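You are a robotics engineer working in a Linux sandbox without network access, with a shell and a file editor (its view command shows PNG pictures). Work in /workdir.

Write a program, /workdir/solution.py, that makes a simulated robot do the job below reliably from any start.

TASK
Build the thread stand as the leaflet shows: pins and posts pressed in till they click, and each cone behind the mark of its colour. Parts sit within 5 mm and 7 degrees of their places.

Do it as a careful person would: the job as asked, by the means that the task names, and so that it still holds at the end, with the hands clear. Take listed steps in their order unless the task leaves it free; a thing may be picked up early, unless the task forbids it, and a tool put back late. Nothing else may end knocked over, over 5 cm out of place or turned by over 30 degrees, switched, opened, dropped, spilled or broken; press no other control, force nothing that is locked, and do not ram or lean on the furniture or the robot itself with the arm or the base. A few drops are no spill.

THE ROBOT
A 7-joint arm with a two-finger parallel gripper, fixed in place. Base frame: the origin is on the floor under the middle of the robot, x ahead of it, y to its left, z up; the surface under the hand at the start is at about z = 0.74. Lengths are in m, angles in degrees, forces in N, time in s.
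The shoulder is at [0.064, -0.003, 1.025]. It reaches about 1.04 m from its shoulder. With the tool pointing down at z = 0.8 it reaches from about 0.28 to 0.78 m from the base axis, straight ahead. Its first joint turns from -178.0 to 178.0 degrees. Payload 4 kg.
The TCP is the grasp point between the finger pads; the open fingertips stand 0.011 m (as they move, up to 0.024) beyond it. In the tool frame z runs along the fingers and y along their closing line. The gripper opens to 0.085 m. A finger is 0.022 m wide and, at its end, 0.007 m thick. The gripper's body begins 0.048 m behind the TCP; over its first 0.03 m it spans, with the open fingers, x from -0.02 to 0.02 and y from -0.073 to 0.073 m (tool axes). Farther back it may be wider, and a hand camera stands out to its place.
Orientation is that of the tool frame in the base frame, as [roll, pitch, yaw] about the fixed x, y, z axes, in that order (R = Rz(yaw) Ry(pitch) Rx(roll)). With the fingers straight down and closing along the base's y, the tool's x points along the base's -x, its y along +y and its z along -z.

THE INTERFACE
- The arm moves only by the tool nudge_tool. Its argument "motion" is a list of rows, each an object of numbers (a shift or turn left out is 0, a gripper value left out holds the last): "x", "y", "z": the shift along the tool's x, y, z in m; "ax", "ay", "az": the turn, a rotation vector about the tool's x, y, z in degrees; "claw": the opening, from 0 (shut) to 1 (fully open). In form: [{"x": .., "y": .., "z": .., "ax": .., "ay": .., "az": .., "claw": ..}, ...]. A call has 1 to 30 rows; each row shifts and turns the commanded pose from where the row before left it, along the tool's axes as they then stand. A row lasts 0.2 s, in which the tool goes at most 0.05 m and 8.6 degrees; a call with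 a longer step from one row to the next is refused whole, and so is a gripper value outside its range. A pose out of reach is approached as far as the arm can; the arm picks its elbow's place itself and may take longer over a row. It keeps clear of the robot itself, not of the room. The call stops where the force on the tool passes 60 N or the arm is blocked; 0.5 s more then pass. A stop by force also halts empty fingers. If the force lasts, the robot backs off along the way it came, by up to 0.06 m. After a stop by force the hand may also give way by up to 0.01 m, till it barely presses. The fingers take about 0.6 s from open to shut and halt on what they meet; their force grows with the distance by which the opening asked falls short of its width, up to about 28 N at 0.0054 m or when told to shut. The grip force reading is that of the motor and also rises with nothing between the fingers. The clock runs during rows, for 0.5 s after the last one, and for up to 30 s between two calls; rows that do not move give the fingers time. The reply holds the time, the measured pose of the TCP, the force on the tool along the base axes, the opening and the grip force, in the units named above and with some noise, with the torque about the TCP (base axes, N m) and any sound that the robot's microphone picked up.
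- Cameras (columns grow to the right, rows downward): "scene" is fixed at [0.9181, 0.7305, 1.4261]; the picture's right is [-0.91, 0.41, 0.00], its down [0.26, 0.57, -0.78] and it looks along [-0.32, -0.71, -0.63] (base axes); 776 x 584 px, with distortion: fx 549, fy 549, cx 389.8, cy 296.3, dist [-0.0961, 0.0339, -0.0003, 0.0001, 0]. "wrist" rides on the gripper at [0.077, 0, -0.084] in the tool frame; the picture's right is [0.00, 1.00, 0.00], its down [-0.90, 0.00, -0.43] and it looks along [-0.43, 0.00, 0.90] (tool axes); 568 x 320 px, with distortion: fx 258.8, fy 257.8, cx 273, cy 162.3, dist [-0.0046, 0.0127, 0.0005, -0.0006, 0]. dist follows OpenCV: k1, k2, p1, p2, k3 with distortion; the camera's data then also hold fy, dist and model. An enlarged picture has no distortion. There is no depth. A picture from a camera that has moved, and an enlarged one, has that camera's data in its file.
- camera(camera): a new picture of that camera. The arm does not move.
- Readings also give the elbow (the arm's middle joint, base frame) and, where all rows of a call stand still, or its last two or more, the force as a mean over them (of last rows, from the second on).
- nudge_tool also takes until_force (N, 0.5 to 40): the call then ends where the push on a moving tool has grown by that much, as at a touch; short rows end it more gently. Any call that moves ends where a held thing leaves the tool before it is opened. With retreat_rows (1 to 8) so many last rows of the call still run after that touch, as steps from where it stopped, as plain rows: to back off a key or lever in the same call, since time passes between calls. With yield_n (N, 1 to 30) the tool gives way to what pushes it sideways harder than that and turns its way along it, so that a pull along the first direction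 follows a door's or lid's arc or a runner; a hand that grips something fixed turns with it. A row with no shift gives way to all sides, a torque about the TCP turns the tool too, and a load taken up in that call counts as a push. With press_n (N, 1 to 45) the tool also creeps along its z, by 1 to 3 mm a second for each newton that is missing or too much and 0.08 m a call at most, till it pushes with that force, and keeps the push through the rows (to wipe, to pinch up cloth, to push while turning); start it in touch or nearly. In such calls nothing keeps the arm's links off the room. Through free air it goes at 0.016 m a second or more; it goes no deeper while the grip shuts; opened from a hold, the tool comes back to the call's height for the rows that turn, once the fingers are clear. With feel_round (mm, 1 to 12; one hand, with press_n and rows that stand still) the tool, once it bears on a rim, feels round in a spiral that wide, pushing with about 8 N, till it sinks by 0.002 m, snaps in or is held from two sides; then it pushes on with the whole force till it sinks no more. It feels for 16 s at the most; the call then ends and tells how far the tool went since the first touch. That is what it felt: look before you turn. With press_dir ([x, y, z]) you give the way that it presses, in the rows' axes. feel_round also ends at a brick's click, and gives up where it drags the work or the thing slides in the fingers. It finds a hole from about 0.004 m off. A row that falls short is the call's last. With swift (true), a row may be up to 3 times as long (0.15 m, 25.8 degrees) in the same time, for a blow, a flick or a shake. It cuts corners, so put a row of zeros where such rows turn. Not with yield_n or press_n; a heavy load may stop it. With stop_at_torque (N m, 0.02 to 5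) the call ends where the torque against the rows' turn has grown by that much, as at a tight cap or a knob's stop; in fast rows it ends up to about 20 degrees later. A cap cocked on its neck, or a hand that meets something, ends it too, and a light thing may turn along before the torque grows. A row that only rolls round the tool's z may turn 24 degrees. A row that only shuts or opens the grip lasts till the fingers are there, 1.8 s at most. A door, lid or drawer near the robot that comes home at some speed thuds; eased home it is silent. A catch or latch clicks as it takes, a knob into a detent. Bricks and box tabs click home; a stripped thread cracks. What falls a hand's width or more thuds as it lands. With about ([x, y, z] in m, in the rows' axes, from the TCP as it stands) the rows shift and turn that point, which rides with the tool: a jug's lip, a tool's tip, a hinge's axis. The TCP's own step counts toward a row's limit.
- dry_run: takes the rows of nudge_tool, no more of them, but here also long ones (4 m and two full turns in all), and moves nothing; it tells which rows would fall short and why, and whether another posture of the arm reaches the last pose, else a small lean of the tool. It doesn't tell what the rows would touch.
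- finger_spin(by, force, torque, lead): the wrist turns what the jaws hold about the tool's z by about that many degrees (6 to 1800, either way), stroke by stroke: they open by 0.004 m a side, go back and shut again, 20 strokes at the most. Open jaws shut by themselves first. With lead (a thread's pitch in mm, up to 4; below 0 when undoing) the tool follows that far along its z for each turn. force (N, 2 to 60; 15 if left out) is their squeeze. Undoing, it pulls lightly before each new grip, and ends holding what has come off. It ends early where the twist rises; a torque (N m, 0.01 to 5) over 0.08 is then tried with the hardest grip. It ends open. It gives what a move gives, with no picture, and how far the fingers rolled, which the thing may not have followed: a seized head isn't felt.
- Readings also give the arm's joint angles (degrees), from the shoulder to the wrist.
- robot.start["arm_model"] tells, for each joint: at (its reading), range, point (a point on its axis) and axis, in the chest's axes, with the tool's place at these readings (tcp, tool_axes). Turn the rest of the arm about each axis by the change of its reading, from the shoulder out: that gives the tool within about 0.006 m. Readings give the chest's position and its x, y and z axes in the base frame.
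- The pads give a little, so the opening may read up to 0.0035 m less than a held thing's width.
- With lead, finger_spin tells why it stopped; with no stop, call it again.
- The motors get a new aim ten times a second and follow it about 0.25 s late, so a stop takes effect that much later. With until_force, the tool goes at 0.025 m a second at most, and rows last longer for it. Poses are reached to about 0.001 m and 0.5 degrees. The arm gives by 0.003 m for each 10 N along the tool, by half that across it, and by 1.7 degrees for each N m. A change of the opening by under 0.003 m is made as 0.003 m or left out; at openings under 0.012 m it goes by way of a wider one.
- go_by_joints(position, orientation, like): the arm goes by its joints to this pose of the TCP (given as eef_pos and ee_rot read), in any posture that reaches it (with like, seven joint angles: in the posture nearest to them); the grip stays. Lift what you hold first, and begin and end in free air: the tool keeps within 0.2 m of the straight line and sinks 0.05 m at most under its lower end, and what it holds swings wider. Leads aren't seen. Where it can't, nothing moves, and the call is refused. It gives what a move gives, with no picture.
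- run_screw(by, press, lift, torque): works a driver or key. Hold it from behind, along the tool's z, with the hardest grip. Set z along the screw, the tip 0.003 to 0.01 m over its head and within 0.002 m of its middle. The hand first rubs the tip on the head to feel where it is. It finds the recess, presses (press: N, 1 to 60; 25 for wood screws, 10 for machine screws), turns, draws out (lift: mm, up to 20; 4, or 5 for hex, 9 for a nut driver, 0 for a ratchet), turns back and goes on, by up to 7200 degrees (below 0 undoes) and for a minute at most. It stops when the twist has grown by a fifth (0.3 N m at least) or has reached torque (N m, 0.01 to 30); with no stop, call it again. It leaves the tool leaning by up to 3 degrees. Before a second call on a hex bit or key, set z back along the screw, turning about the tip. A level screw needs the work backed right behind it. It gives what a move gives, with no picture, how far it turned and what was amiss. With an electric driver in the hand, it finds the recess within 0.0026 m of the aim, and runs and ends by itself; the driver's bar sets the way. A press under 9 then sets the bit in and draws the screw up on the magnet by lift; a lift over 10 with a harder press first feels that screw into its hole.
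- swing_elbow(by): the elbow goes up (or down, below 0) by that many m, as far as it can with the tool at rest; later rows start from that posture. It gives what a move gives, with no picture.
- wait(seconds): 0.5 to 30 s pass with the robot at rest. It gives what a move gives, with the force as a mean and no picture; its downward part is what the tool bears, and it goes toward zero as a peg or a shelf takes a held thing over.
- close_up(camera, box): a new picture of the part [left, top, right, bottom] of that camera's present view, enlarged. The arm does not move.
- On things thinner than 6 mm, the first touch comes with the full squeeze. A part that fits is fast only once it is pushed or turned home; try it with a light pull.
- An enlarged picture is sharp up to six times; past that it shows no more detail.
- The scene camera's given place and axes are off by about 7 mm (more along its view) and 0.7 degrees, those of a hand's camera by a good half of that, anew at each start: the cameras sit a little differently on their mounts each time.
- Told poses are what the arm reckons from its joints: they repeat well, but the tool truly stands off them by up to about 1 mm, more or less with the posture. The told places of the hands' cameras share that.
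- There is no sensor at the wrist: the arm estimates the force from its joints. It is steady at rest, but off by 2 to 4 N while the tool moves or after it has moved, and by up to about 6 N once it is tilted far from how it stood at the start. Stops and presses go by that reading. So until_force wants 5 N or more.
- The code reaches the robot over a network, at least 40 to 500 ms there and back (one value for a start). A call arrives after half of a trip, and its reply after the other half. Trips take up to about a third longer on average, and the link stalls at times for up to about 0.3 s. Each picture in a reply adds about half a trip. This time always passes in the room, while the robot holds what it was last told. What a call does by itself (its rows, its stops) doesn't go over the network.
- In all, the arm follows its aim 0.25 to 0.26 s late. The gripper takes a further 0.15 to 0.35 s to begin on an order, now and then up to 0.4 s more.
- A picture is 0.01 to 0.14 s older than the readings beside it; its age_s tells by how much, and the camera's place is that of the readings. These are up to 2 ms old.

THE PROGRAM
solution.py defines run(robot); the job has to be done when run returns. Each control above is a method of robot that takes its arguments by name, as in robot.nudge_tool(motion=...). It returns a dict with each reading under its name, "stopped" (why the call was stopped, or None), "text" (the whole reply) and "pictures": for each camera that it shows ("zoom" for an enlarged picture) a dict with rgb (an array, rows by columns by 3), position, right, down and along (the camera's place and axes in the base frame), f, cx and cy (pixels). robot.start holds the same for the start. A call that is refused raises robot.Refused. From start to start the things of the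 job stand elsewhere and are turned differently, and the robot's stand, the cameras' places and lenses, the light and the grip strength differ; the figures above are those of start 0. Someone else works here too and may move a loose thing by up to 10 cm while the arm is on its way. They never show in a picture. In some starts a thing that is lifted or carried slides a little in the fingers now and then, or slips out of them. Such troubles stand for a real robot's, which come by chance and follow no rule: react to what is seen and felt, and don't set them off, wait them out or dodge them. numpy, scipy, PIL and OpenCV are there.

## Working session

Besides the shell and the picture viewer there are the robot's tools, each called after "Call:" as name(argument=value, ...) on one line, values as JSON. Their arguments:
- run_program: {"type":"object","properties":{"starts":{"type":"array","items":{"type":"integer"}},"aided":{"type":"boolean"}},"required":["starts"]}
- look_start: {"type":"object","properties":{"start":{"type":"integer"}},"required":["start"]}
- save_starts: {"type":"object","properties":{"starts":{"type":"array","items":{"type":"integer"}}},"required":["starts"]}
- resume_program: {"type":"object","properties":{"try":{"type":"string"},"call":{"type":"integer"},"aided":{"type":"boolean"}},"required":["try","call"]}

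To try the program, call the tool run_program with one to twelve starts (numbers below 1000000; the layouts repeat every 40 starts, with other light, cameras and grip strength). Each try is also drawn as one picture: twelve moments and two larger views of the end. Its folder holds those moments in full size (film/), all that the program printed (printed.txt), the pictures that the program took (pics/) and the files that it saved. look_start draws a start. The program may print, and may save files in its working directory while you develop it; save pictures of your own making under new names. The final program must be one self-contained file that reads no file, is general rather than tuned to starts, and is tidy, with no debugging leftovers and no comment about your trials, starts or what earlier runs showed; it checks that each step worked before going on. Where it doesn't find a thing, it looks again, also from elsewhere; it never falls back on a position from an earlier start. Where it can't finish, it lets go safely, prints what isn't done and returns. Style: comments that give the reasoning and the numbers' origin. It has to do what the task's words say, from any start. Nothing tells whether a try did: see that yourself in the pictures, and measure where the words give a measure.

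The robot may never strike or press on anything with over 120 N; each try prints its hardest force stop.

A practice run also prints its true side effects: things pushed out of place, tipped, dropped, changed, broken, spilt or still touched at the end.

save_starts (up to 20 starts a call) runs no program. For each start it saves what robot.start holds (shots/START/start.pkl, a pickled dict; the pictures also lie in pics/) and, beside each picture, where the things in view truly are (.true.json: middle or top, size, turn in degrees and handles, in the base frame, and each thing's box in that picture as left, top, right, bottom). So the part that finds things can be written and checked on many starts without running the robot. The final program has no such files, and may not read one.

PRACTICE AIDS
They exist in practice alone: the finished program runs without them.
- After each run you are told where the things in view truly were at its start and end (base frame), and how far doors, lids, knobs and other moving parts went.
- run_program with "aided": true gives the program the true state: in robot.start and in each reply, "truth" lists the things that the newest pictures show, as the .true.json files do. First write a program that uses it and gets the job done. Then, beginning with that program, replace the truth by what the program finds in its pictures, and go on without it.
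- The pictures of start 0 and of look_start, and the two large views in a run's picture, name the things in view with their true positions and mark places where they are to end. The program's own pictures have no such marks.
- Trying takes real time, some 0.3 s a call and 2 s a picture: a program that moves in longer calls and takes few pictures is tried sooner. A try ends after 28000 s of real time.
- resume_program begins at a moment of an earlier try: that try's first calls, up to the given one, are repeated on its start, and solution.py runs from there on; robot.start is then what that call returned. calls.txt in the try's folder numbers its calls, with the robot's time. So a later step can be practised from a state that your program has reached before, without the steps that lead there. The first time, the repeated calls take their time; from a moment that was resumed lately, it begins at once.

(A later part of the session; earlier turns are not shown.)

```bash
cd /workdir/my; sed -n 1,420p p4.py
```

```text
# ---------------------------------------------------------------- the job

# How each part is held: the height over its foot and the depth behind the fingertips at which its axis
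# crosses the pads, and the hand's tilts, best first. Saucers and holders need 30 degrees, so that their
# pin passes between the gripper's body and the camera; holders are taken by their straight lower end.
GRIPS = {PIN: (0.100, 0.024, (15, 28, 40)),
         POST: (0.202, 0.024, (20, 32, 8)),
         SAUCER: (0.010, 0.010, (30, 40)),
         HOLDER: (0.022, 0.014, (30, 42)),
         GUIDE: (0.004, 0.008, (15, 25)),
         **{cone: (0.068, 0.014, (25, 12, 38)) for cone in CONES.values()}}
# Fallen parts are taken near their middles. Held at 45 degrees, they can be stood up in one quarter turn.
FALLEN_GRIPS = {PIN: (0.068, 0.085, 0.05, 0.1, 0.114),
                POST: (0.12, 0.15, 0.09, 0.18),
                SAUCER: (0.005,),
                HOLDER: (0.017,),
                **{cone: (0.068, 0.055, 0.08, 0.044, 0.034) for cone in CONES.values()}}
OTHER_TILTS = (-45, -37, -53, 45, 55, 15, 0, -90, 90, -70, 70, -110, 110, -135, 135)
MOST_LEAN = 56                  # beyond this the gripper's body meets the table
LEAST_BITE = 0.003              # of a part's flank between the pads; with less it squirts out
REGRASP = 0.1                   # the cost of a grasp for each time that the part has to be put down again
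# The height of each part's foot on the stand, and the height at which it first meets its hole or rod.
PIN_TOP, POST_TOP = ROD_FOOT + PIN.height, ROD_FOOT + POST.height
SEATS = {PIN: (ROD_FOOT, DECK), POST: (ROD_FOOT, DECK), SAUCER: (DECK, PIN_TOP),
         HOLDER: (DECK + SAUCER.height, PIN_TOP), GUIDE: (ROD_FOOT + 0.215, POST_TOP),
         **{cone: (DECK + SAUCER.height, PIN_TOP) for cone in CONES.values()}}
GUIDE_REST = BOARD + 0.008      # the guide comes on two blocks

HOVER = 0.06                    # over a grasp: the fingertips are then clear of the part's top
STATIONS = [(0.55, 0.0), (0.55, 0.28), (0.55, -0.28)]       # their views cover what the arm can reach
FARTHER_STATIONS = [(0.63, 0.18), (0.63, -0.18), (0.48, 0.42), (0.48, -0.42)]
SURVEY_HEIGHT = 1.14
EXAMINE_HEIGHT = 1.06           # the fingertips are then over the posts and the leaflet
SURVEY_BOX = (95, 0, 473, 213)  # the part of the view that the open fingers leave free
WORK_X = 0.69                   # with the base here, the arm reaches over the posts with its wrist upright
ENTERED = 0.004                 # deeper than a rim lets a part go; a rod meets its catch at 6.5 mm
BESIDE = 0.018                  # this far from its hole, a rod has only plain deck around it
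SLID = 0.003                    # more than the error of a look at a part that has stayed where it was gripped
# Where to feel for the way in: twice in the middle, then around it. The chamfers catch from 1.8 mm off.
PECKS = [turn(angle * UP) @ X * radius * MM
         for radius, apart in ((0, 180), (2, 90), (4, 45), (6.5, 30)) for angle in range(0, 360, apart)]


def opening(shape, lying=False):
    """Wide enough for errors and, round a standing rod, for the camera to see it between the fingers."""
    return max(WIDTHS[shape] + 0.014, 0 if lying else 0.04)


def fingertips(place, axes, shape):
    """The corners of both fingertips, from just open to shut on the shape."""
    ys = WIDTHS[shape] / 2 + np.array([0, 0.007, 0.014])
    return place + np.array(list(itertools.product((-0.011, 0.011), [*ys, *-ys], [fingertip(WIDTHS[shape])]))) @ axes.T


def bite(part, place, axes):
    """How much of the part's flank, along its axis and short of its rounded top, lies between the pads."""
    flank = part.point(np.outer(np.arange(0, part.shape.height - 0.002, 0.0005), UP))
    if part.shape is GUIDE:
        flank += part.local(place)[1] * part.axes[:, 1]
    x, _, z = ((flank - place) @ axes).T
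    return 0.0005 * np.sum((np.abs(x) < 0.011) & (z < fingertip(WIDTHS[part.shape])))


def upright(axis):
    """The least turn that stands this axis up."""
    normal = np.cross(axis, UP)
    return turn(unit(normal) * np.degrees(np.arctan2(length(normal), axis[2])))


class Builder:
    def __init__(self, robot):
        self.arm = Arm(robot)
        self.base = self.leaflet = self.marks = self.to_do = None
        self.loose = []         # what stands about on the table
        self.built = []         # (shape, hole) of what is on the stand
        self.held = None        # the part in the hand, in the tool frame
        self.origin = None      # that part as it stood before
        self.ready = False      # whether it can go on the stand in this grip
        self.views = {}         # for each station, its picture before the building began
        self.failed = []        # tool poses at which a grasp has failed

    # ---- keeping clear

    def seat(self, shape, y):
        """The part as it belongs on the stand; its floor is the top of what is stacked around it."""
        foot = self.base.point([HOLE_ROW, y, SEATS[shape][0] - TABLE])
        around = [SEATS[s][0] + s.height for s, at in self.built if at == y and s not in (shape, GUIDE)]
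        floor = max(around + [DECK]) if shape in RODS else 0
        return Thing(shape, foot, self.base.axes, floor)

    def stand(self):
        return [self.seat(*part) for part in self.built]

    def gaps(self, poses, balls, ignore=()):
        """How near the balls, carried through the poses, come to each thing around and to the table."""
        balls = np.vstack([np.c_[place + balls[:, :3] @ axes.T, balls[:, 3]] for place, axes in poses]
                          + [self.arm.forearm_balls(*pose) for pose in poses])
        places, radii = balls[:, :3], balls[:, 3]
        things = [t for t in self.loose + self.stand() + [self.base, self.leaflet] if t not in (None, *ignore)]
        ground = np.where(radii < 0.0075, TABLE, BOARD)     # only fingers and parts go down beside the boards
        return np.array([(t.distance(places) - radii).min() for t in things] + [(places[:, 2] - radii - ground).min()])

    def travel(self, place, axes, width=None):
        """Up, over and down, as low as is clear. Nothing overhangs here, so rising is always safe."""
        arm = self.arm
        place, start = np.array(place, float), (arm.place, arm.axes)
        balls = np.vstack([hand_balls(arm.width), hand_balls(width or arm.width)])
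        if self.held:
            part = self.held.balls()
            balls = np.vstack([balls, part, part - [*(arm.axes[2] * 0.015), 0]])     # it may slide down a little
        half = (yaw_of(axes) - yaw_of(arm.axes)) / 2        # the wrist rolls through the front, never the back
        _, halfway = between((place, turn(half * UP) @ arm.axes), (place, turn(-half * UP) @ axes), [0.5])[0]
        for margin, inwards in itertools.product((0.018, 0.01, 0.003), (0, 0.06, 0.12)):
            for z in np.arange(min(start[0][2], place[2]), 1.25, 0.015):
                up = np.r_[start[0][:2], max(z, start[0][2])], start[1]
                over = np.r_[place[:2], max(z, place[2])], axes
                middle = (up[0] + over[0]) / 2 - inwards * X, halfway
                way = [up, middle, over] if inwards or abs(half) > 60 else [up, over]
                poses = [p for a, b in zip(way, way[1:])
                         for p in between(a, b, np.linspace(0, 1, steps_for(a, b, 0.015, 5) + 1))]
                if min(arm.spare_reach(*pose) for pose in poses) < 0.003:
                    break
                if self.gaps(poses, balls).min() > margin:
                    for pose in way + [(place, axes)]:
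                        if pose is over or steps_for(arm.aim, pose, 0.002, 1) > 1:
                            arm.move(*pose, width=None if pose is up else width)
                    return
        raise Trouble('there is no clear way')

    def best_pose(self, options, widths, rise, ignore=(), wanted=lambda place, axes: True):
        """Of (place, axes, cost), the best one, counting as costs also what it lacks of 12 mm of room from each
        thing on its way down by `rise`, and a tenth of what it lacks of 40 mm of reach. None if none will do."""
        balls = np.vstack([hand_balls(w) for w in widths])
        best = None
        for place, axes, cost in sorted(options, key=lambda option: option[2]):
            spare = self.arm.spare_reach(place + (rise + 0.02) * UP, axes)
            cost += 0.1 * max(0.04 - spare, 0)
            if spare < 0.008 or not self.arm.joints_allow(place, axes) or best and cost >= best[2]:
                continue
            way = [(place + z * UP, axes) for z in np.linspace(0, rise, int(rise / 0.015) + 2)]
            gaps = self.gaps(way, balls, ignore)
            cost += np.maximum(0.012 - gaps[:-1], 0).sum()
            if gaps.min() > 0.001 and not (best and cost >= best[2]) and wanted(place, axes):
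                best = place, axes, cost
        return best

    # ---- finding things

    def view_from(self, station):
        if abs(self.arm.joints[2]) > 70 and not self.held:      # the elbow has wandered off to one side
            self.arm.unfold()
        self.travel([*station, SURVEY_HEIGHT], hand(0, 25), None if self.held else OPEN)      # looks straight down
        return self.arm.picture(SURVEY_BOX)

    def hide_parts(self, picture):
        """Marks what the parts on the stand and in the hand hide of the base."""
        return picture.hide_behind(self.stand() + ([self.carried()] if self.held else []))

    def find_base(self):
        for station in STATIONS + FARTHER_STATIONS:
            picture = self.view_from(station)
            if self.base is None:
                self.arm.white = self.arm.white * white_of(picture)
                picture = self.arm.picture(SURVEY_BOX)
            base = find_bar(self.hide_parts(picture), BASE, 'white', TABLE)
            if base is None:
                continue
            turned = Thing(BASE, base.foot, base.axes @ turn(180 * UP))
            if self.base is None and not read_marks(picture, base) and not read_marks(picture, turned):
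                continue
            if not read_marks(picture, base) if self.base is None else base.axes[:, 0] @ self.base.axes[:, 0] < 0:
                base = turned
            self.base, _ = fit(base, [picture], on_level(base, 0.002))
            return picture
        raise Trouble('the base was not found')

    def calibrate(self, first):
        """Looks at the base from near and far and from both sides; the side views pass over the posts."""
        pictures = [first]
        for yaw, tilt, offset in ((0, 25, (-0.05, 0, 0.14)), (0, 10, (-0.08, 0, 0.24)),
                                  (55, 35, (-0.04, -0.04, 0.28)), (-55, 35, (-0.04, 0.04, 0.28))):
            self.travel(self.base.foot + offset, hand(yaw, tilt))
            pictures.append(self.arm.close_up(self.base.point(BASE.sides[:, :3]), 0.01))
        mount = find_mount(pictures, self.base)
        if mount is None:
            raise Trouble('the holes of the base were not seen well enough to calibrate the camera')
        self.arm.mount = mount
        self.base, _ = fit(self.base, pictures, on_level(self.base, 0.003))
        self.marks = read_marks(pictures[1], self.base) or read_marks(first, self.base)

    def check_base(self):
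        """Follows the base if it has shifted a little; tells whether it is still about there."""
        base, share = fit(self.base, [self.hide_parts(self.arm.picture())], on_level(self.base, 0.002))
        if share > 0.55:
            self.base = base
        return share > 0.55

    def measure_rod(self, shape, foot, picture):
        """A rod in the socket or hole at `foot`, in which it can lean by 5 degrees."""
        rod = Thing(shape, foot, floor=foot[2] + SOCKET.height)
        pivot = foot + 0.011 * UP
        return fit(rod, [picture], [rod.swing(X, 2, pivot), rod.swing(Y, 2, pivot)] + on_level(rod, 0.0003))

    def survey(self, station):
        """Renews what is known about the things that stand in view of the station; gives its picture."""
        picture = self.view_from(station)
        self.loose = [t for t in self.loose if t.shape in RODS + (SOCKET,) or t.lean > 3
                      or not picture.shows(np.vstack([t.point(t.shape.spine), t.top]), 25).all()]
        guide = None if self.count(GUIDE) else find_bar(picture, GUIDE, 'teal', GUIDE_REST)
        self.loose += [guide] if guide else []
        for shape in LOOKS:
            others = [t for t in self.loose if t.shape not in RODS] + self.stand() + [self.base]
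            found = [t for t in find_standing(picture, shape, others)
                     if self.leaflet.distance(t.top) > 0]       # not a drawing on the leaflet
            if shape is not SOCKET:
                self.loose += found
            else:
                empty = [s for s in self.loose if s.shape is SOCKET and picture.shows(s.top)
                         and not any(r.shape in RODS and length(r.foot - s.foot) < 0.01 for r in self.loose)]
                for socket in found + empty:
                    if self.count(PIN) < len(PIN_HOLES) or self.count(POST) < len(POST_HOLES):
                        self.examine_socket(socket)
        return picture

    def examine_socket(self, socket):
        """Makes sure that this is a socket, and sees what stands in it."""
        picture = self.arm.close_up([socket.foot, socket.foot + PIN.height * UP], 0.025)
        self.loose = [t for t in self.loose if t is not socket]
        socket, share = fit(socket, [picture], on_level(socket, 0.004))
        if share > 0.4:
            rod, seen = max((self.measure_rod(shape, socket.foot, picture) for shape in RODS), key=lambda r: r[1])
            self.loose += [socket, rod] if seen > 0.55 else [socket] if share > 0.5 else []

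    def count(self, shape):
        return sum(t.shape is shape for t in self.loose) + sum(s is shape for s, _ in self.built)

    def look_down(self, spot, offset=(-0.04, 0)):
        """Takes the camera over a spot, or to one side of it."""
        # Nearer to the robot the wrist would pass over the shoulder, so the hand leans less instead.
        place = np.array([max(spot[0] + offset[0], 0.56), spot[1] + offset[1], EXAMINE_HEIGHT])
        axes = hand(0, np.clip(25 + np.degrees((spot[0] - place[0] - 0.04) / 0.4), 5, 25))
        while self.arm.spare_reach(place, axes) < 0.03:
            place[:2] *= 0.98
        self.travel(place, axes, OPEN)

    def examine(self, guesses):
        """Looks at a spot from above and from both sides; gives the pose that fits best there, and its share."""
        spot, pictures = guesses[0].middle, []
        for offset in ((-0.04, 0), (-0.15, 0.17), (-0.15, -0.17)):
            self.look_down(spot, offset)
            picture = self.arm.close_up(np.vstack([g.balls()[:, :3] for g in guesses]), 0.025)
            pictures.append(picture.hide_behind(self.loose + self.stand()))
            if len(pictures) == 1:
                guesses = sorted(((measure_fallen(g, pictures)[1], k, g) for k, g in enumerate(guesses)), reverse=True)
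                guesses = [g for share, _, g in guesses[:4] if share > 0.4]
                if not guesses:
                    return None, 0
        return max((measure_fallen(guess, pictures) for guess in guesses), key=lambda result: result[1])

    def examine_rod(self, rod):
        """The same for a lying rod. Its top is a post's thin end or, as a pin's ends look alike, the handier one."""
        things = self.loose + self.stand()
        for margin in (0.07, 0.025):        # only a part of it may have been spotted
            self.look_down(rod.middle)
            picture = self.arm.close_up(rod.balls()[:, :3], margin).hide_behind(things)
            rod, share = measure_lying_rod(rod, picture, things + [self.base])
            if share < 0.35:
                return None, 0
        if rod.shape is POST:
            return turned_to_tip(rod, picture), share
        return min(rod, rod.flipped, key=lambda r: (self.plan_grasp(r) or [np.inf])[-1]), share

    def sightings(self, shape):
        """What may be a missing part, each with its share; the search begins at the nearest station."""
        known = [t.foot for t in self.loose if t.shape is shape]
        for station in sorted(STATIONS, key=lambda s: length(s - self.arm.place[:2])) + FARTHER_STATIONS:
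            picture = self.survey(station)
            fresh = [t for t in self.loose if t.shape is shape and all(length(t.foot - k) > 0.006 for k in known)]
            self.loose = [t for t in self.loose if t not in fresh]
            for part in fresh:
                yield (part, 1) if shape in RODS else self.examine([part])
            if station in self.views:
                for guesses in find_fallen(picture, self.views[station], shape, self.loose + self.stand()):
                    yield self.examine_rod(guesses[0]) if shape in RODS else self.examine(guesses)

    def look_for(self, shape):
        """Searches for a part till one shows clearly, else gives the likeliest, or None."""
        best, most = None, 0.45
        for part, share in self.sightings(shape):
            if part is None or any(t.shape is shape and length(t.middle - part.middle) < 0.015
                                   for t in self.loose + self.stand()):
                continue
            share -= 0.05 * sum(part.distance(place) < 0.03 for place, _ in self.failed)    # nothing was there before
            if share > most:
                best, most = part, share
            if most > 0.65:
                break
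        self.loose += [best] if best else []
        return best

    def choose(self, shape):
        """The part to take next: one that has gone astray, as it may lie in the way, else the handiest,
        else a neighbour that hems one in."""
        for again in (False, True):
            if again:
                self.loose = [t for t in self.loose if t.shape is not shape]
            short = self.count(shape) < sum(s is shape for s, _ in self.built + self.to_do)
            stray = self.look_for(shape) if short else None
            if stray and self.plan_grasp(stray):
                return stray
            plans = [(self.plan_grasp(t), t) for t in self.loose if t.shape is shape]
            if any(plan for plan, _ in plans):
                return min((p for p in plans if p[0]), key=lambda p: p[0][2])[1]
        fixed = (SOCKET, GUIDE) + (tuple(CONES.values()) if shape in CONES.values() else ())      # cones can wait
        for (_, part), other in itertools.product(plans, self.loose):
            if other.shape not in fixed and self.plan_grasp(part, without=other) and self.plan_grasp(other):
                return other
        raise Missing('the hand cannot get at one' if plans else 'none was found')

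    # ---- the base

    def draw_base_near(self):
        """Hooks the open fingers over the base's far side and slides it to where the arm can build on it."""
        arm = self.arm

        def hook(x, y, height):
            # As upright as the arm reaches, since leaning fingers climb onto the base.
            tilt = max(np.degrees(np.arcsin((x - arm.shoulder[0] - arm.arm_length + 0.035) / arm.hand_length)), -2)
            axes = hand(0, tilt)
            return np.array([x, y, TABLE + height + 0.011 * (abs(axes[2, 0]) - axes[2, 2])]), axes

        for _ in range(3):
            self.travel(self.base.foot + [-0.05, 0, 0.16], hand(0, 25), OPEN)
            if not self.check_base():
                self.find_base()
            x, y, _ = self.base.foot
            if x < WORK_X + 0.012:
                return
            side = BASE.size[0] / 2
            self.travel(*hook(x + side + 0.02, y, 0.045), OPEN)
            if not arm.move(*hook(x + side + 0.02, y, 0.003), step=0.015, touch=8):
                for goal in np.linspace(x + side + 0.008, WORK_X + side, 4):
                    arm.move(*hook(goal, y, 0.003 if goal > x + side else 0.0), step=0.008, loaded=True)
                arm.move(arm.place + 0.008 * X, step=0.01, loaded=True)
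                self.base.foot[0] = arm.place[0] - side - 0.019
            arm.move(arm.place + 0.05 * UP, loaded=True)
        raise Trouble('the base did not come within reach')

    # ---- taking a part

    def grasps(self, part):
        """Tool poses that hold the part, each with how unhandy it is."""
        shape, axis = part.shape, part.axes[:, 2]
        height, depth, handy = GRIPS[shape]
        tilts, frames = handy + OTHER_TILTS, [part.axes @ turn(a * UP) for a in range(0, 360, 15)]
        points = [height * UP]
        if shape is GUIDE:
            tilts, frames = handy + (0, 35), [part.axes @ turn(a * UP) for a in (90, -90)]
            points = [[0, y, height] for y in (0, 0.025, -0.025, 0.05, -0.05)]
        elif part.lean > 45:
            tilts, depth, points = OTHER_TILTS, 0.014, [h * UP for h in FALLEN_GRIPS[shape]]
        if part.lying:
            frames = [np.c_[np.cross(side, axis), side, axis] for side in np.outer((1, -1), unit(np.cross(UP, axis)))]
        support = BOARD if part.lowest > BOARD - 0.005 else TABLE
        points = part.point(points)
        for (rank, tilt), (k, point), frame in itertools.product(enumerate(tilts), enumerate(points), frames):
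            axes = frame @ hand(0, tilt)
            if axes[2, 2] > -np.cos(np.radians(MOST_LEAN)):
                continue
            if -MOST_LEAN < tilt < -45 and part.local(point)[2] < 0.04:     # stood up, the camera would meet the table
                continue
            place = point - (fingertip(WIDTHS[shape]) - depth) * axes[:, 2]
            tips = fingertips(place, axes, shape)
            ground = np.where(self.base.distance(tips * [1, 1, 0] + (DECK - 0.005) * UP) < 0.002, DECK, support)
            lift = max((ground + 0.0012 - tips[:, 2]).max(), 0)     # fingertips that touch a board would drag it
            place = place + lift * UP
            if bite(part, place, axes) < LEAST_BITE:
                continue
            # Rods go in at any tilt at which they can be stood up; the other parts only at their own.
            regrasps = 2 if abs(tilt) > MOST_LEAN else int(shape not in RODS + (GUIDE,) and tilt not in handy)
            failures = sum(length(place - p) < 0.012 and length(turn_vector(axes.T @ a)) < 20 for p, a in self.failed)
            yield place, axes, (REGRASP * regrasps + 0.003 * rank + 0.002 * k + 0.01 * failures + lift
                                + 0.00003 * abs(wrapped(yaw_of(axes) - bearing(place))))

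    def plan_grasp(self, part, without=None):
        widths = opening(part.shape, part.lying), WIDTHS[part.shape]
        return self.best_pose(self.grasps(part), widths, HOVER, ignore=(part, without))

    def measure_loose(self, part):
        """The part as a close look shows it; None if it isn't there."""
        if part.shape in RODS and not part.lying:
            picture = self.arm.close_up([part.foot + SOCKET.height * UP, part.top], 0.014)
            socket = Thing(SOCKET, part.foot)
            socket, share = fit(socket, [picture], on_level(socket, 0.002))
            seen, share = self.measure_rod(part.shape, (socket if share > 0.45 else part).foot, picture)
            return seen if share > 0.55 else None
        picture = self.arm.close_up(part.balls()[:, :3], 0.015)
        height = part.shift(UP, 0.0003 if part.shape in RODS else 0.003)        # a rod's width doesn't tell it
        freedoms = on_level(part, 0.004) + [height, part.swing(X, 0.3), part.swing(Y, 0.3)]
        seen, share = fit(part, [picture], freedoms, swept=3 if part.lying else 2)
        return seen if share > (0.4 if part.lying else 0.6) else None       # what lies is in the hand's shadow

    def approach(self, part):
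        """Hovers over the part till two close looks agree on it; gives it as seen and the grasp for it."""
        grasp = self.plan_grasp(part)
        for look in range(5):
            if grasp is None:
                raise Trouble('the hand cannot get at it')
            place, axes, _ = grasp
            self.travel(place + HOVER * UP, axes, opening(part.shape, part.lying))
            if part.lying and not look:     # the leaning hand draws the upper arm down towards the leaflet
                self.arm.raise_elbow()
            seen = self.measure_loose(part)
            self.loose.remove(part)
            if seen is None:
                self.failed.append((place, axes))
                raise Trouble('it is no longer where it was')
            self.loose.append(seen)
```

```bash
cd /workdir/my; sed -n 420,900p p4.py
```

```text
            self.loose.append(seen)
            shift, part = length(seen.middle - part.middle), seen
            grasp = min(self.grasps(part), default=None,
                        key=lambda g: length(g[0] - place) + 0.002 * length(turn_vector(g[1].T @ axes)))
            if shift > 0.004 or grasp is None or length(grasp[0] - place) > 0.008:
                grasp = self.plan_grasp(part)       # it may now be near something else
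            elif look:
                return part, grasp
        raise Trouble('it keeps moving')

    def take(self, part):
        """Takes the part up and notes how it sits in the hand."""
        arm, shape = self.arm, part.shape
        part, (place, axes, cost) = self.approach(part)
        self.loose.remove(part)
        self.failed.append((place, axes))
        fallen = part.lean > 6
        # What is under a fallen part isn't known, so there the fingertips go down till they feel it.
        if arm.move(place - 0.005 * fallen * UP, axes, step=0.007, touch=7):
            if arm.place[2] > place[2] + (0.009 if fallen else 0.004) or bite(part, arm.place, axes) < LEAST_BITE:
                raise Trouble('the fingers met something on the way down')
            arm.move(arm.place + (0.001 + fingertip(WIDTHS[shape]) - fingertip(arm.width)) * UP, loaded=True)
        arm.grip(0)
        if abs(arm.width - WIDTHS[shape]) > (0.006 if shape in CONES.values() else 0.0035):     # cones taper
            raise Trouble('the fingers did not close on it')
        self.failed.pop()
        arm.holding, self.origin, self.ready = arm.width, part, cost < REGRASP
        # The pads centre the part between them and square it to themselves.
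        middle, axes = arm.axes.T @ (part.middle - arm.place), arm.axes.T @ part.axes
        square = (Rotation.align_vectors(axes[:, [2]].T * [1, 0, 1], axes[:, [2]].T)[0]).as_matrix()
        self.held = centred(shape, middle * [1, 0, 1], square @ axes)
        arm.move(arm.place + 0.035 * (UP if fallen else part.axes[:, 2]), step=0.01, loaded=True)
        if fallen:
            self.measure_held()

    def put_down(self):
        """Sets the held part on the table beside the base, to be taken later or in a better grip: upright
        if this grip allows that, else on its side. Gives it as it is left."""
        arm, held = self.arm, self.held
        upright_tilt = np.degrees(np.arctan2(held.axes[0, 2], -held.axes[2, 2]))
        standing = abs(upright_tilt) < MOST_LEAN + 2 and held.shape not in RODS
        tilt = upright_tilt if standing else min(wrapped(upright_tilt + np.array([90, -90])), key=abs)

        def rested(part):
            return part.moved(part.shift(UP, TABLE - part.lowest))

        def handy(place, axes):
            part = rested(Thing(held.shape, place + axes @ held.foot, axes @ held.axes))
            clear = all((t.distance(part.balls()[:, :3]) > 0.015).all()
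                        for t in self.loose + self.stand() + [self.base, self.leaflet])
            grasp = clear and self.plan_grasp(part)
            return grasp and grasp[2] < REGRASP * (1 if standing or held.shape in RODS else 2)

        options = []
        for x, y, yaw in itertools.product((-0.09, -0.11, 0.09), (0, 0.05, -0.05, 0.1, -0.1), range(-135, 136, 15)):
            axes = hand(yaw, tilt)
            part = Thing(held.shape, axes @ held.foot, axes @ held.axes)
            lowest = min(part.lowest, fingertips(0 * UP, axes, held.shape)[:, 2].min())
            place = self.base.point([x, y, -lowest]) - part.middle * [1, 1, 0]
            # What lies is taken again from the other side, so the hand then turns least if it lies crosswise.
            options.append((place + 0.003 * UP, axes, 0.02 * abs(y) + 0.00002 * abs(abs(yaw) - 90 * (not standing))))
        best = self.best_pose(options, (opening(held.shape, not standing), WIDTHS[held.shape]), HOVER, wanted=handy)
        if best is None:
            raise Trouble('there is no room to put it down')
        place, axes, _ = best
        self.travel(place + 0.04 * UP, axes)
        self.measure_held()
        if standing:
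            place, axes = self.pose_for(place + axes @ self.held.foot, axes)
        arm.move(place - 0.02 * UP, axes, step=0.007, touch=5)
        part = rested(self.carried())
        self.let_go()
        self.loose.append(part)
        arm.unfold()
        return part

    def fetch(self, shape):
        """Gets a part of this shape into a grip in which it can go on the stand."""
        for _ in range(6):
            if self.held and self.held.shape is shape and self.ready:
                return
            part = self.held and self.put_down()
            self.take(part if part and part.shape is shape else self.choose(shape))
        raise Trouble('it could not be turned the right way up')

    def carried(self):
        arm = self.arm
        return Thing(self.held.shape, arm.place + arm.axes @ self.held.foot, arm.axes @ self.held.axes)

    def measure_held(self):
        """Sees how the part sits in the fingers now; gives by how much its height has changed."""
        arm, part = self.arm, self.carried()
        seen, share = measure_in_hand(part, arm.close_up(part.balls()[:, :3], 0.012), arm.place, arm.axes[:, 1])
        if share > 0.45:
            self.held = Thing(part.shape, arm.axes.T @ (seen.foot - arm.place), arm.axes.T @ seen.axes)
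        return abs(self.carried().foot[2] - part.foot[2])

    # ---- putting it on the stand

    def pose_for(self, foot, axes, heading=None):
        """The tool pose nearest to `axes` that has the held part upright on `foot`, and its y along `heading`."""
        axes = upright(axes @ self.held.axes[:, 2]) @ axes
        if heading is not None:
            axes = turn(((bearing(heading) - bearing(axes @ self.held.axes[:, 1]) + 90) % 180 - 90) * UP) @ axes
        return foot - axes @ self.held.foot, axes

    def plan_release(self, y):
        """The tool's axes in which the hand has most room to lower the part on its seat and to open."""
        shape = self.held.shape
        foot, axes = self.seat(shape, y).foot, self.arm.axes
        heading = self.base.axes[:, 1] if shape is GUIDE else None
        level = upright(axes @ self.held.axes[:, 2]) @ axes
        level = turn(-bearing(level[:, 0]) * UP) @ level
        yaws = (-90, 90) if shape is GUIDE else range(-130, 131, 10)
        options = [(*self.pose_for(foot, turn(yaw * UP) @ level, heading), 0.00006 * abs(yaw) + 1e-6 * yaw)
                   for yaw in yaws]
        rise = SEATS[shape][1] - SEATS[shape][0] + 0.02
        best = self.best_pose(options, (opening(shape), WIDTHS[shape]), rise)
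        if best is None:
            raise Trouble('the hand has no room at its place')
        return best[1]

    def sight(self, y, axes, aside):
        """Holds the part beside and over what it goes in or on, and measures the middle of that."""
        arm, shape = self.arm, self.held.shape
        for again in (False, True):
            middle = self.base.point([HOLE_ROW, y, SEATS[shape][1] - TABLE])
            self.travel(*self.pose_for(middle + aside + 0.035 * UP, axes))
            base_seen = shape is not GUIDE and self.check_base()        # the guide hides the base
            if shape in RODS:
                nominal = self.base.point([HOLE_ROW, y, BASE.height])
                seen = find_hole(arm.close_up(nominal, 0.014), self.base, y)
            else:
                # A cone is wide inside, so it is the holder that centres it. Rods lean even when clicked in.
                target = self.seat({SAUCER: PIN, HOLDER: PIN, GUIDE: POST}.get(shape, HOLDER), y)
                leans = [target.swing(X, 0.8), target.swing(Y, 0.8)] if target.shape in RODS else []
                nominal = target.top
                target, share = fit(target, [arm.close_up(nominal, 0.014)], leans + on_level(target, 0.0007))
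                seen = target.top if share > 0.5 else None
            if seen is not None or base_seen or again:
                return np.r_[(nominal if seen is None else seen)[:2], middle[2]]
            self.find_base()

    def line_up(self, y):
        """Measures the held part and its seat; gives the place where they will meet, the tool's axes and a heading."""
        shape, axes = self.held.shape, self.plan_release(y)
        outward, heading = unit(axes[:, 0] * [1, 1, 0]), None
        if shape is GUIDE:
            aside = -0.04 * outward - 0.035 * unit(self.base.foot * [1, 1, 0])
            ends = [self.sight(at, axes, aside) for at in POST_HOLES]
            middle, heading = np.mean(ends, 0), ends[0] - ends[1]
        else:
            middle = self.sight(y, axes, -(shape.r.max() + 0.014) * outward)
        slid = self.measure_held() > SLID
        if shape in RODS and (slid or self.origin.lying):
            self.gauge(y)
        return middle, axes, heading

    def insert(self, y):
        """Lowers the held part on its seat by touch; if it lands on a rim, it feels round for the way in."""
        arm, shape = self.arm, self.held.shape
        middle, axes, heading = self.line_up(y)
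        arm.move(*self.pose_for(middle + 0.03 * UP, axes, heading))
        for peck in PECKS:
            meeting, axes = self.pose_for(middle + peck, axes, heading)
            arm.settle(meeting + 0.006 * UP, axes)
            if self.press_in(y) if shape in RODS else self.thread_on(y, middle):
                return
        raise Trouble('it does not find its way in')

    def thread_on(self, y, middle):
        """Lowers the part down the rod whose top is at `middle`; tells whether it went on, else lifts it clear."""
        arm, shape = self.arm, self.held.shape
        way = (self.seat(shape, y).foot - middle) * (1 if shape in (SAUCER, HOLDER) else UP)    # along a leaning pin
        goal, enough = arm.aim[0] + way - 0.014 * UP, -way[2] - 0.007

        def sunk():
            return middle[2] - self.carried().foot[2]

        for _ in range(2):      # the force estimate drifts, so a stop on the way down gets a second go
            arm.move(goal, step=0.007, touch=6)
            if sunk() < enough:
                self.measure_held()         # it may have slid since the last look
            if sunk() >= enough:
                return True
            if sunk() < ENTERED:
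                arm.move(arm.place + (max(sunk(), 0) + 0.006) * UP, step=0.007, loaded=True)
                return False
        raise Trouble('it sticks on the way down')

    def press_in(self, y):
        """Lowers the rod till it touches and presses it home; tells whether it went in, else lifts it clear."""
        arm = self.arm
        arm.move(arm.aim[0] - 0.03 * UP, step=0.007, touch=6)
        sunk = DECK - self.carried().foot[2]
        if not arm.clicked and sunk < ENTERED:      # pressed on the deck, it would tip in the grip
            arm.move(arm.place + 0.016 * UP, step=0.007, loaded=True)
            arm.move(arm.aim[0] - BESIDE * self.base.axes[:, 0])    # over the hole, its rim looks like the rod's foot
            if self.measure_held() > SLID or abs(sunk) > 0.002:
                self.gauge(y)
            return False
        start = arm.place
        # Steps of about 3 N. Past the hole's bottom, the hand only slides down the rod.
        while (arm.force[2] < (5 if arm.clicked else 45)
               and self.carried().foot[2] > ROD_FOOT - 0.004 and arm.aim[0][2] > start[2] - 0.05):
            drift = (arm.place - start) * [1, 1, 0]         # the arm gives sideways under the load
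            arm.move(arm.aim[0] - 0.8 * drift - 0.0025 * UP, step=0.005, loaded=True)
        arm.move([*start[:2], arm.place[2] - 0.001], step=0.01, loaded=True)
        if not arm.clicked:
            self.gauge(y)
            if self.origin.lying:       # only its foot catches, and it may have been picked up the wrong way round
                self.held = self.held.flipped
            raise Trouble('it does not click')
        return True

    def gauge(self, y):
        """Touches the deck beside the hole with the rod, to feel what a look shows worst: seen along the rod,
        how far off its foot is, and seen from the side, how far it has slid."""
        arm = self.arm
        place, axes = self.pose_for(self.base.point([HOLE_ROW - BESIDE, y, BASE.height]), arm.axes)
        arm.move([*arm.place[:2], max(arm.place[2], place[2] + 0.025)], step=0.01, loaded=True)
        arm.move(place + 0.025 * UP, axes, step=0.01)
        for _ in range(2):      # the force estimate drifts, so the first stop may be a false one
            if not arm.move(place - 0.04 * UP, step=0.007, touch=5):        # a look can misjudge it by 28 mm
                raise Trouble('its foot does not meet the deck')
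        drop = arm.place[2] - DECK
        arm.move(arm.place + 0.03 * UP, step=0.01, loaded=True)
        self.measure_held()
        eye = arm.lens_on_tool[0]
        way = unit(self.held.foot - eye) if end_on(self.held, eye) else self.held.axes[:, 2]
        self.held.foot = self.held.foot - way * (drop + arm.axes[2] @ self.held.foot) / (arm.axes[2] @ way)

    def let_go(self):
        """Comes to rest, opens and rises straight up till the fingers are clear of the part and of its pin."""
        arm, part = self.arm, self.carried()
        arm.move(arm.aim[0], loaded=True)
        self.held = None
        arm.grip(opening(part.shape, part.lying))
        arm.move([*arm.place[:2], max(part.top[2], SEATS[part.shape][1]) + 0.04], step=0.02, loaded=True)

    def is_seated(self, shape, y):
        """Looks whether the part is on its seat, to within 6 mm."""
        part = self.seat(shape, y)
        above = np.r_[part.foot[:2], max(part.top[2], SEATS[shape][1]) + (0.09 if shape is GUIDE else 0.05)]
        self.travel(above - 0.01 * X, hand(0, 25), opening(shape))
        picture = self.arm.close_up(part.balls()[:, :3], 0.01)
        if shape in RODS and is_black(picture, np.r_[part.foot[:2], DECK]):     # the hole is empty
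            return False
        sway = [part.swing(X, 1.2), part.swing(Y, 1.2)] if shape in RODS else on_level(part, 0.001)
        freedoms = [part.shift(UP, 0.004)] + sway + (on_level(part, 0.0004) if shape in RODS else [])
        seen, share = fit(part, [picture], freedoms, swept=3)
        return share > 0.5 and length(seen.foot - part.foot) < 0.006 and seen.lean < 7

    def take_stock(self, shape, y):
        """After a mishap: tells whether the part has ended on its seat."""
        arm = self.arm
        if length((arm.place - self.seat(shape, y).foot)[:2]) < 0.06 and self.is_seated(shape, y):
            if shape not in RODS or arm.clicked:
                return True
            self.loose.append(self.seat(shape, y))      # not clicked in, so it is taken up again
        return False

    def install(self, shape, y):
        """Puts one part on the stand, starting afresh from whatever a mishap has left; tells whether it is on."""
        arm = self.arm
        arm.clicked = False
        for attempt in range(8):
            try:
                if attempt and self.held is None and self.take_stock(shape, y):
                    return True
                self.fetch(shape)
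                self.insert(y)
                self.let_go()
                if self.is_seated(shape, y):
                    return True
                raise Trouble('it is not on its seat')
            except Trouble as trouble:
                print(f'{shape.name}: {trouble}')
                if isinstance(trouble, Missing):
                    return False
                self.back_off(shape)
                if self.held and self.origin.lying:     # the fingertips hold it poorly, so it is taken afresh
                    self.ready = False
                if isinstance(trouble, Stuck):
                    arm.unfold()
        raise Trouble(f'the {shape.name} could not be put in place')

    def back_off(self, shape):
        """Rises out of whatever the hand was at; empty fingers open first."""
        arm = self.arm
        try:
            if not arm.holding:
                self.held = None
                arm.grip(max(opening(shape), arm.width))
            if arm.spare_reach(arm.place + 0.04 * UP, arm.axes) > 0.015:
                arm.move(arm.place + 0.04 * UP, step=0.02, loaded=True)
        except Trouble:
            self.held = None

    def give_up(self):
        """Puts a held part back where it came from and takes the hand clear."""
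        arm = self.arm
        if self.held:
            axes = self.origin.axes @ self.held.axes.T
            place = self.origin.foot - axes @ self.held.foot
            self.travel(place + 0.05 * UP, axes)
            arm.settle(place + 0.03 * UP, axes)
            arm.move(place - 0.03 * UP, step=0.007, touch=6)
            self.let_go()
        arm.move([*arm.place[:2], SURVEY_HEIGHT], loaded=True)

    def steps(self):
        """The leaflet's steps in their order. The far post goes first, so that none is carried over another."""
        return ([(shape, y) for shape in (PIN, SAUCER, HOLDER) for y in PIN_HOLES]
                + [(CONES[self.marks[y]], y) for y in PIN_HOLES[::-1]]
                + [(POST, y) for y in POST_HOLES] + [(GUIDE, 0.0)])

    def prepare(self):
        """Finds the base and the parts, and brings the base within reach."""
        self.arm.unfold()
        first = self.find_base()
        self.leaflet = find_leaflet(self.arm.picture(), self.base)
        self.calibrate(first)
        for station in STATIONS[::-1][:2]:
            self.survey(station)
        self.draw_base_near()
        self.views = {station: self.view_from(station) for station in (STATIONS[2], *STATIONS[:2])}
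        self.to_do = self.steps()

    def build(self):
        while self.to_do:
            # The cones may go on in any order, so one that is hemmed in waits till the others are out of the way.
            cones = [step for step in self.to_do if step[0] in CONES.values()]
            done = next((step for step in (cones if self.to_do[0] in cones else self.to_do[:1])
                         if self.install(*step)), None)
            if done is None:
                raise Trouble(f'the {self.to_do[0][0].name} is not to be had')
            self.to_do.remove(done)
            self.built.append(done)
        self.travel([*STATIONS[0], SURVEY_HEIGHT], hand(0, 25))


def run(robot):
    builder = Builder(robot)
    try:
        builder.prepare()
        builder.build()
        print('The thread stand is built.')
    except Trouble as trouble:
        left = 'everything' if builder.to_do is None else ', '.join(shape.name for shape, _ in builder.to_do)
        print(f'Stopped, because {trouble}. Not in place: {left or "nothing"}.')
        try:
            builder.give_up()
        except Trouble as trouble:
            print(f'The hand stays where it is, because {trouble}.')
```

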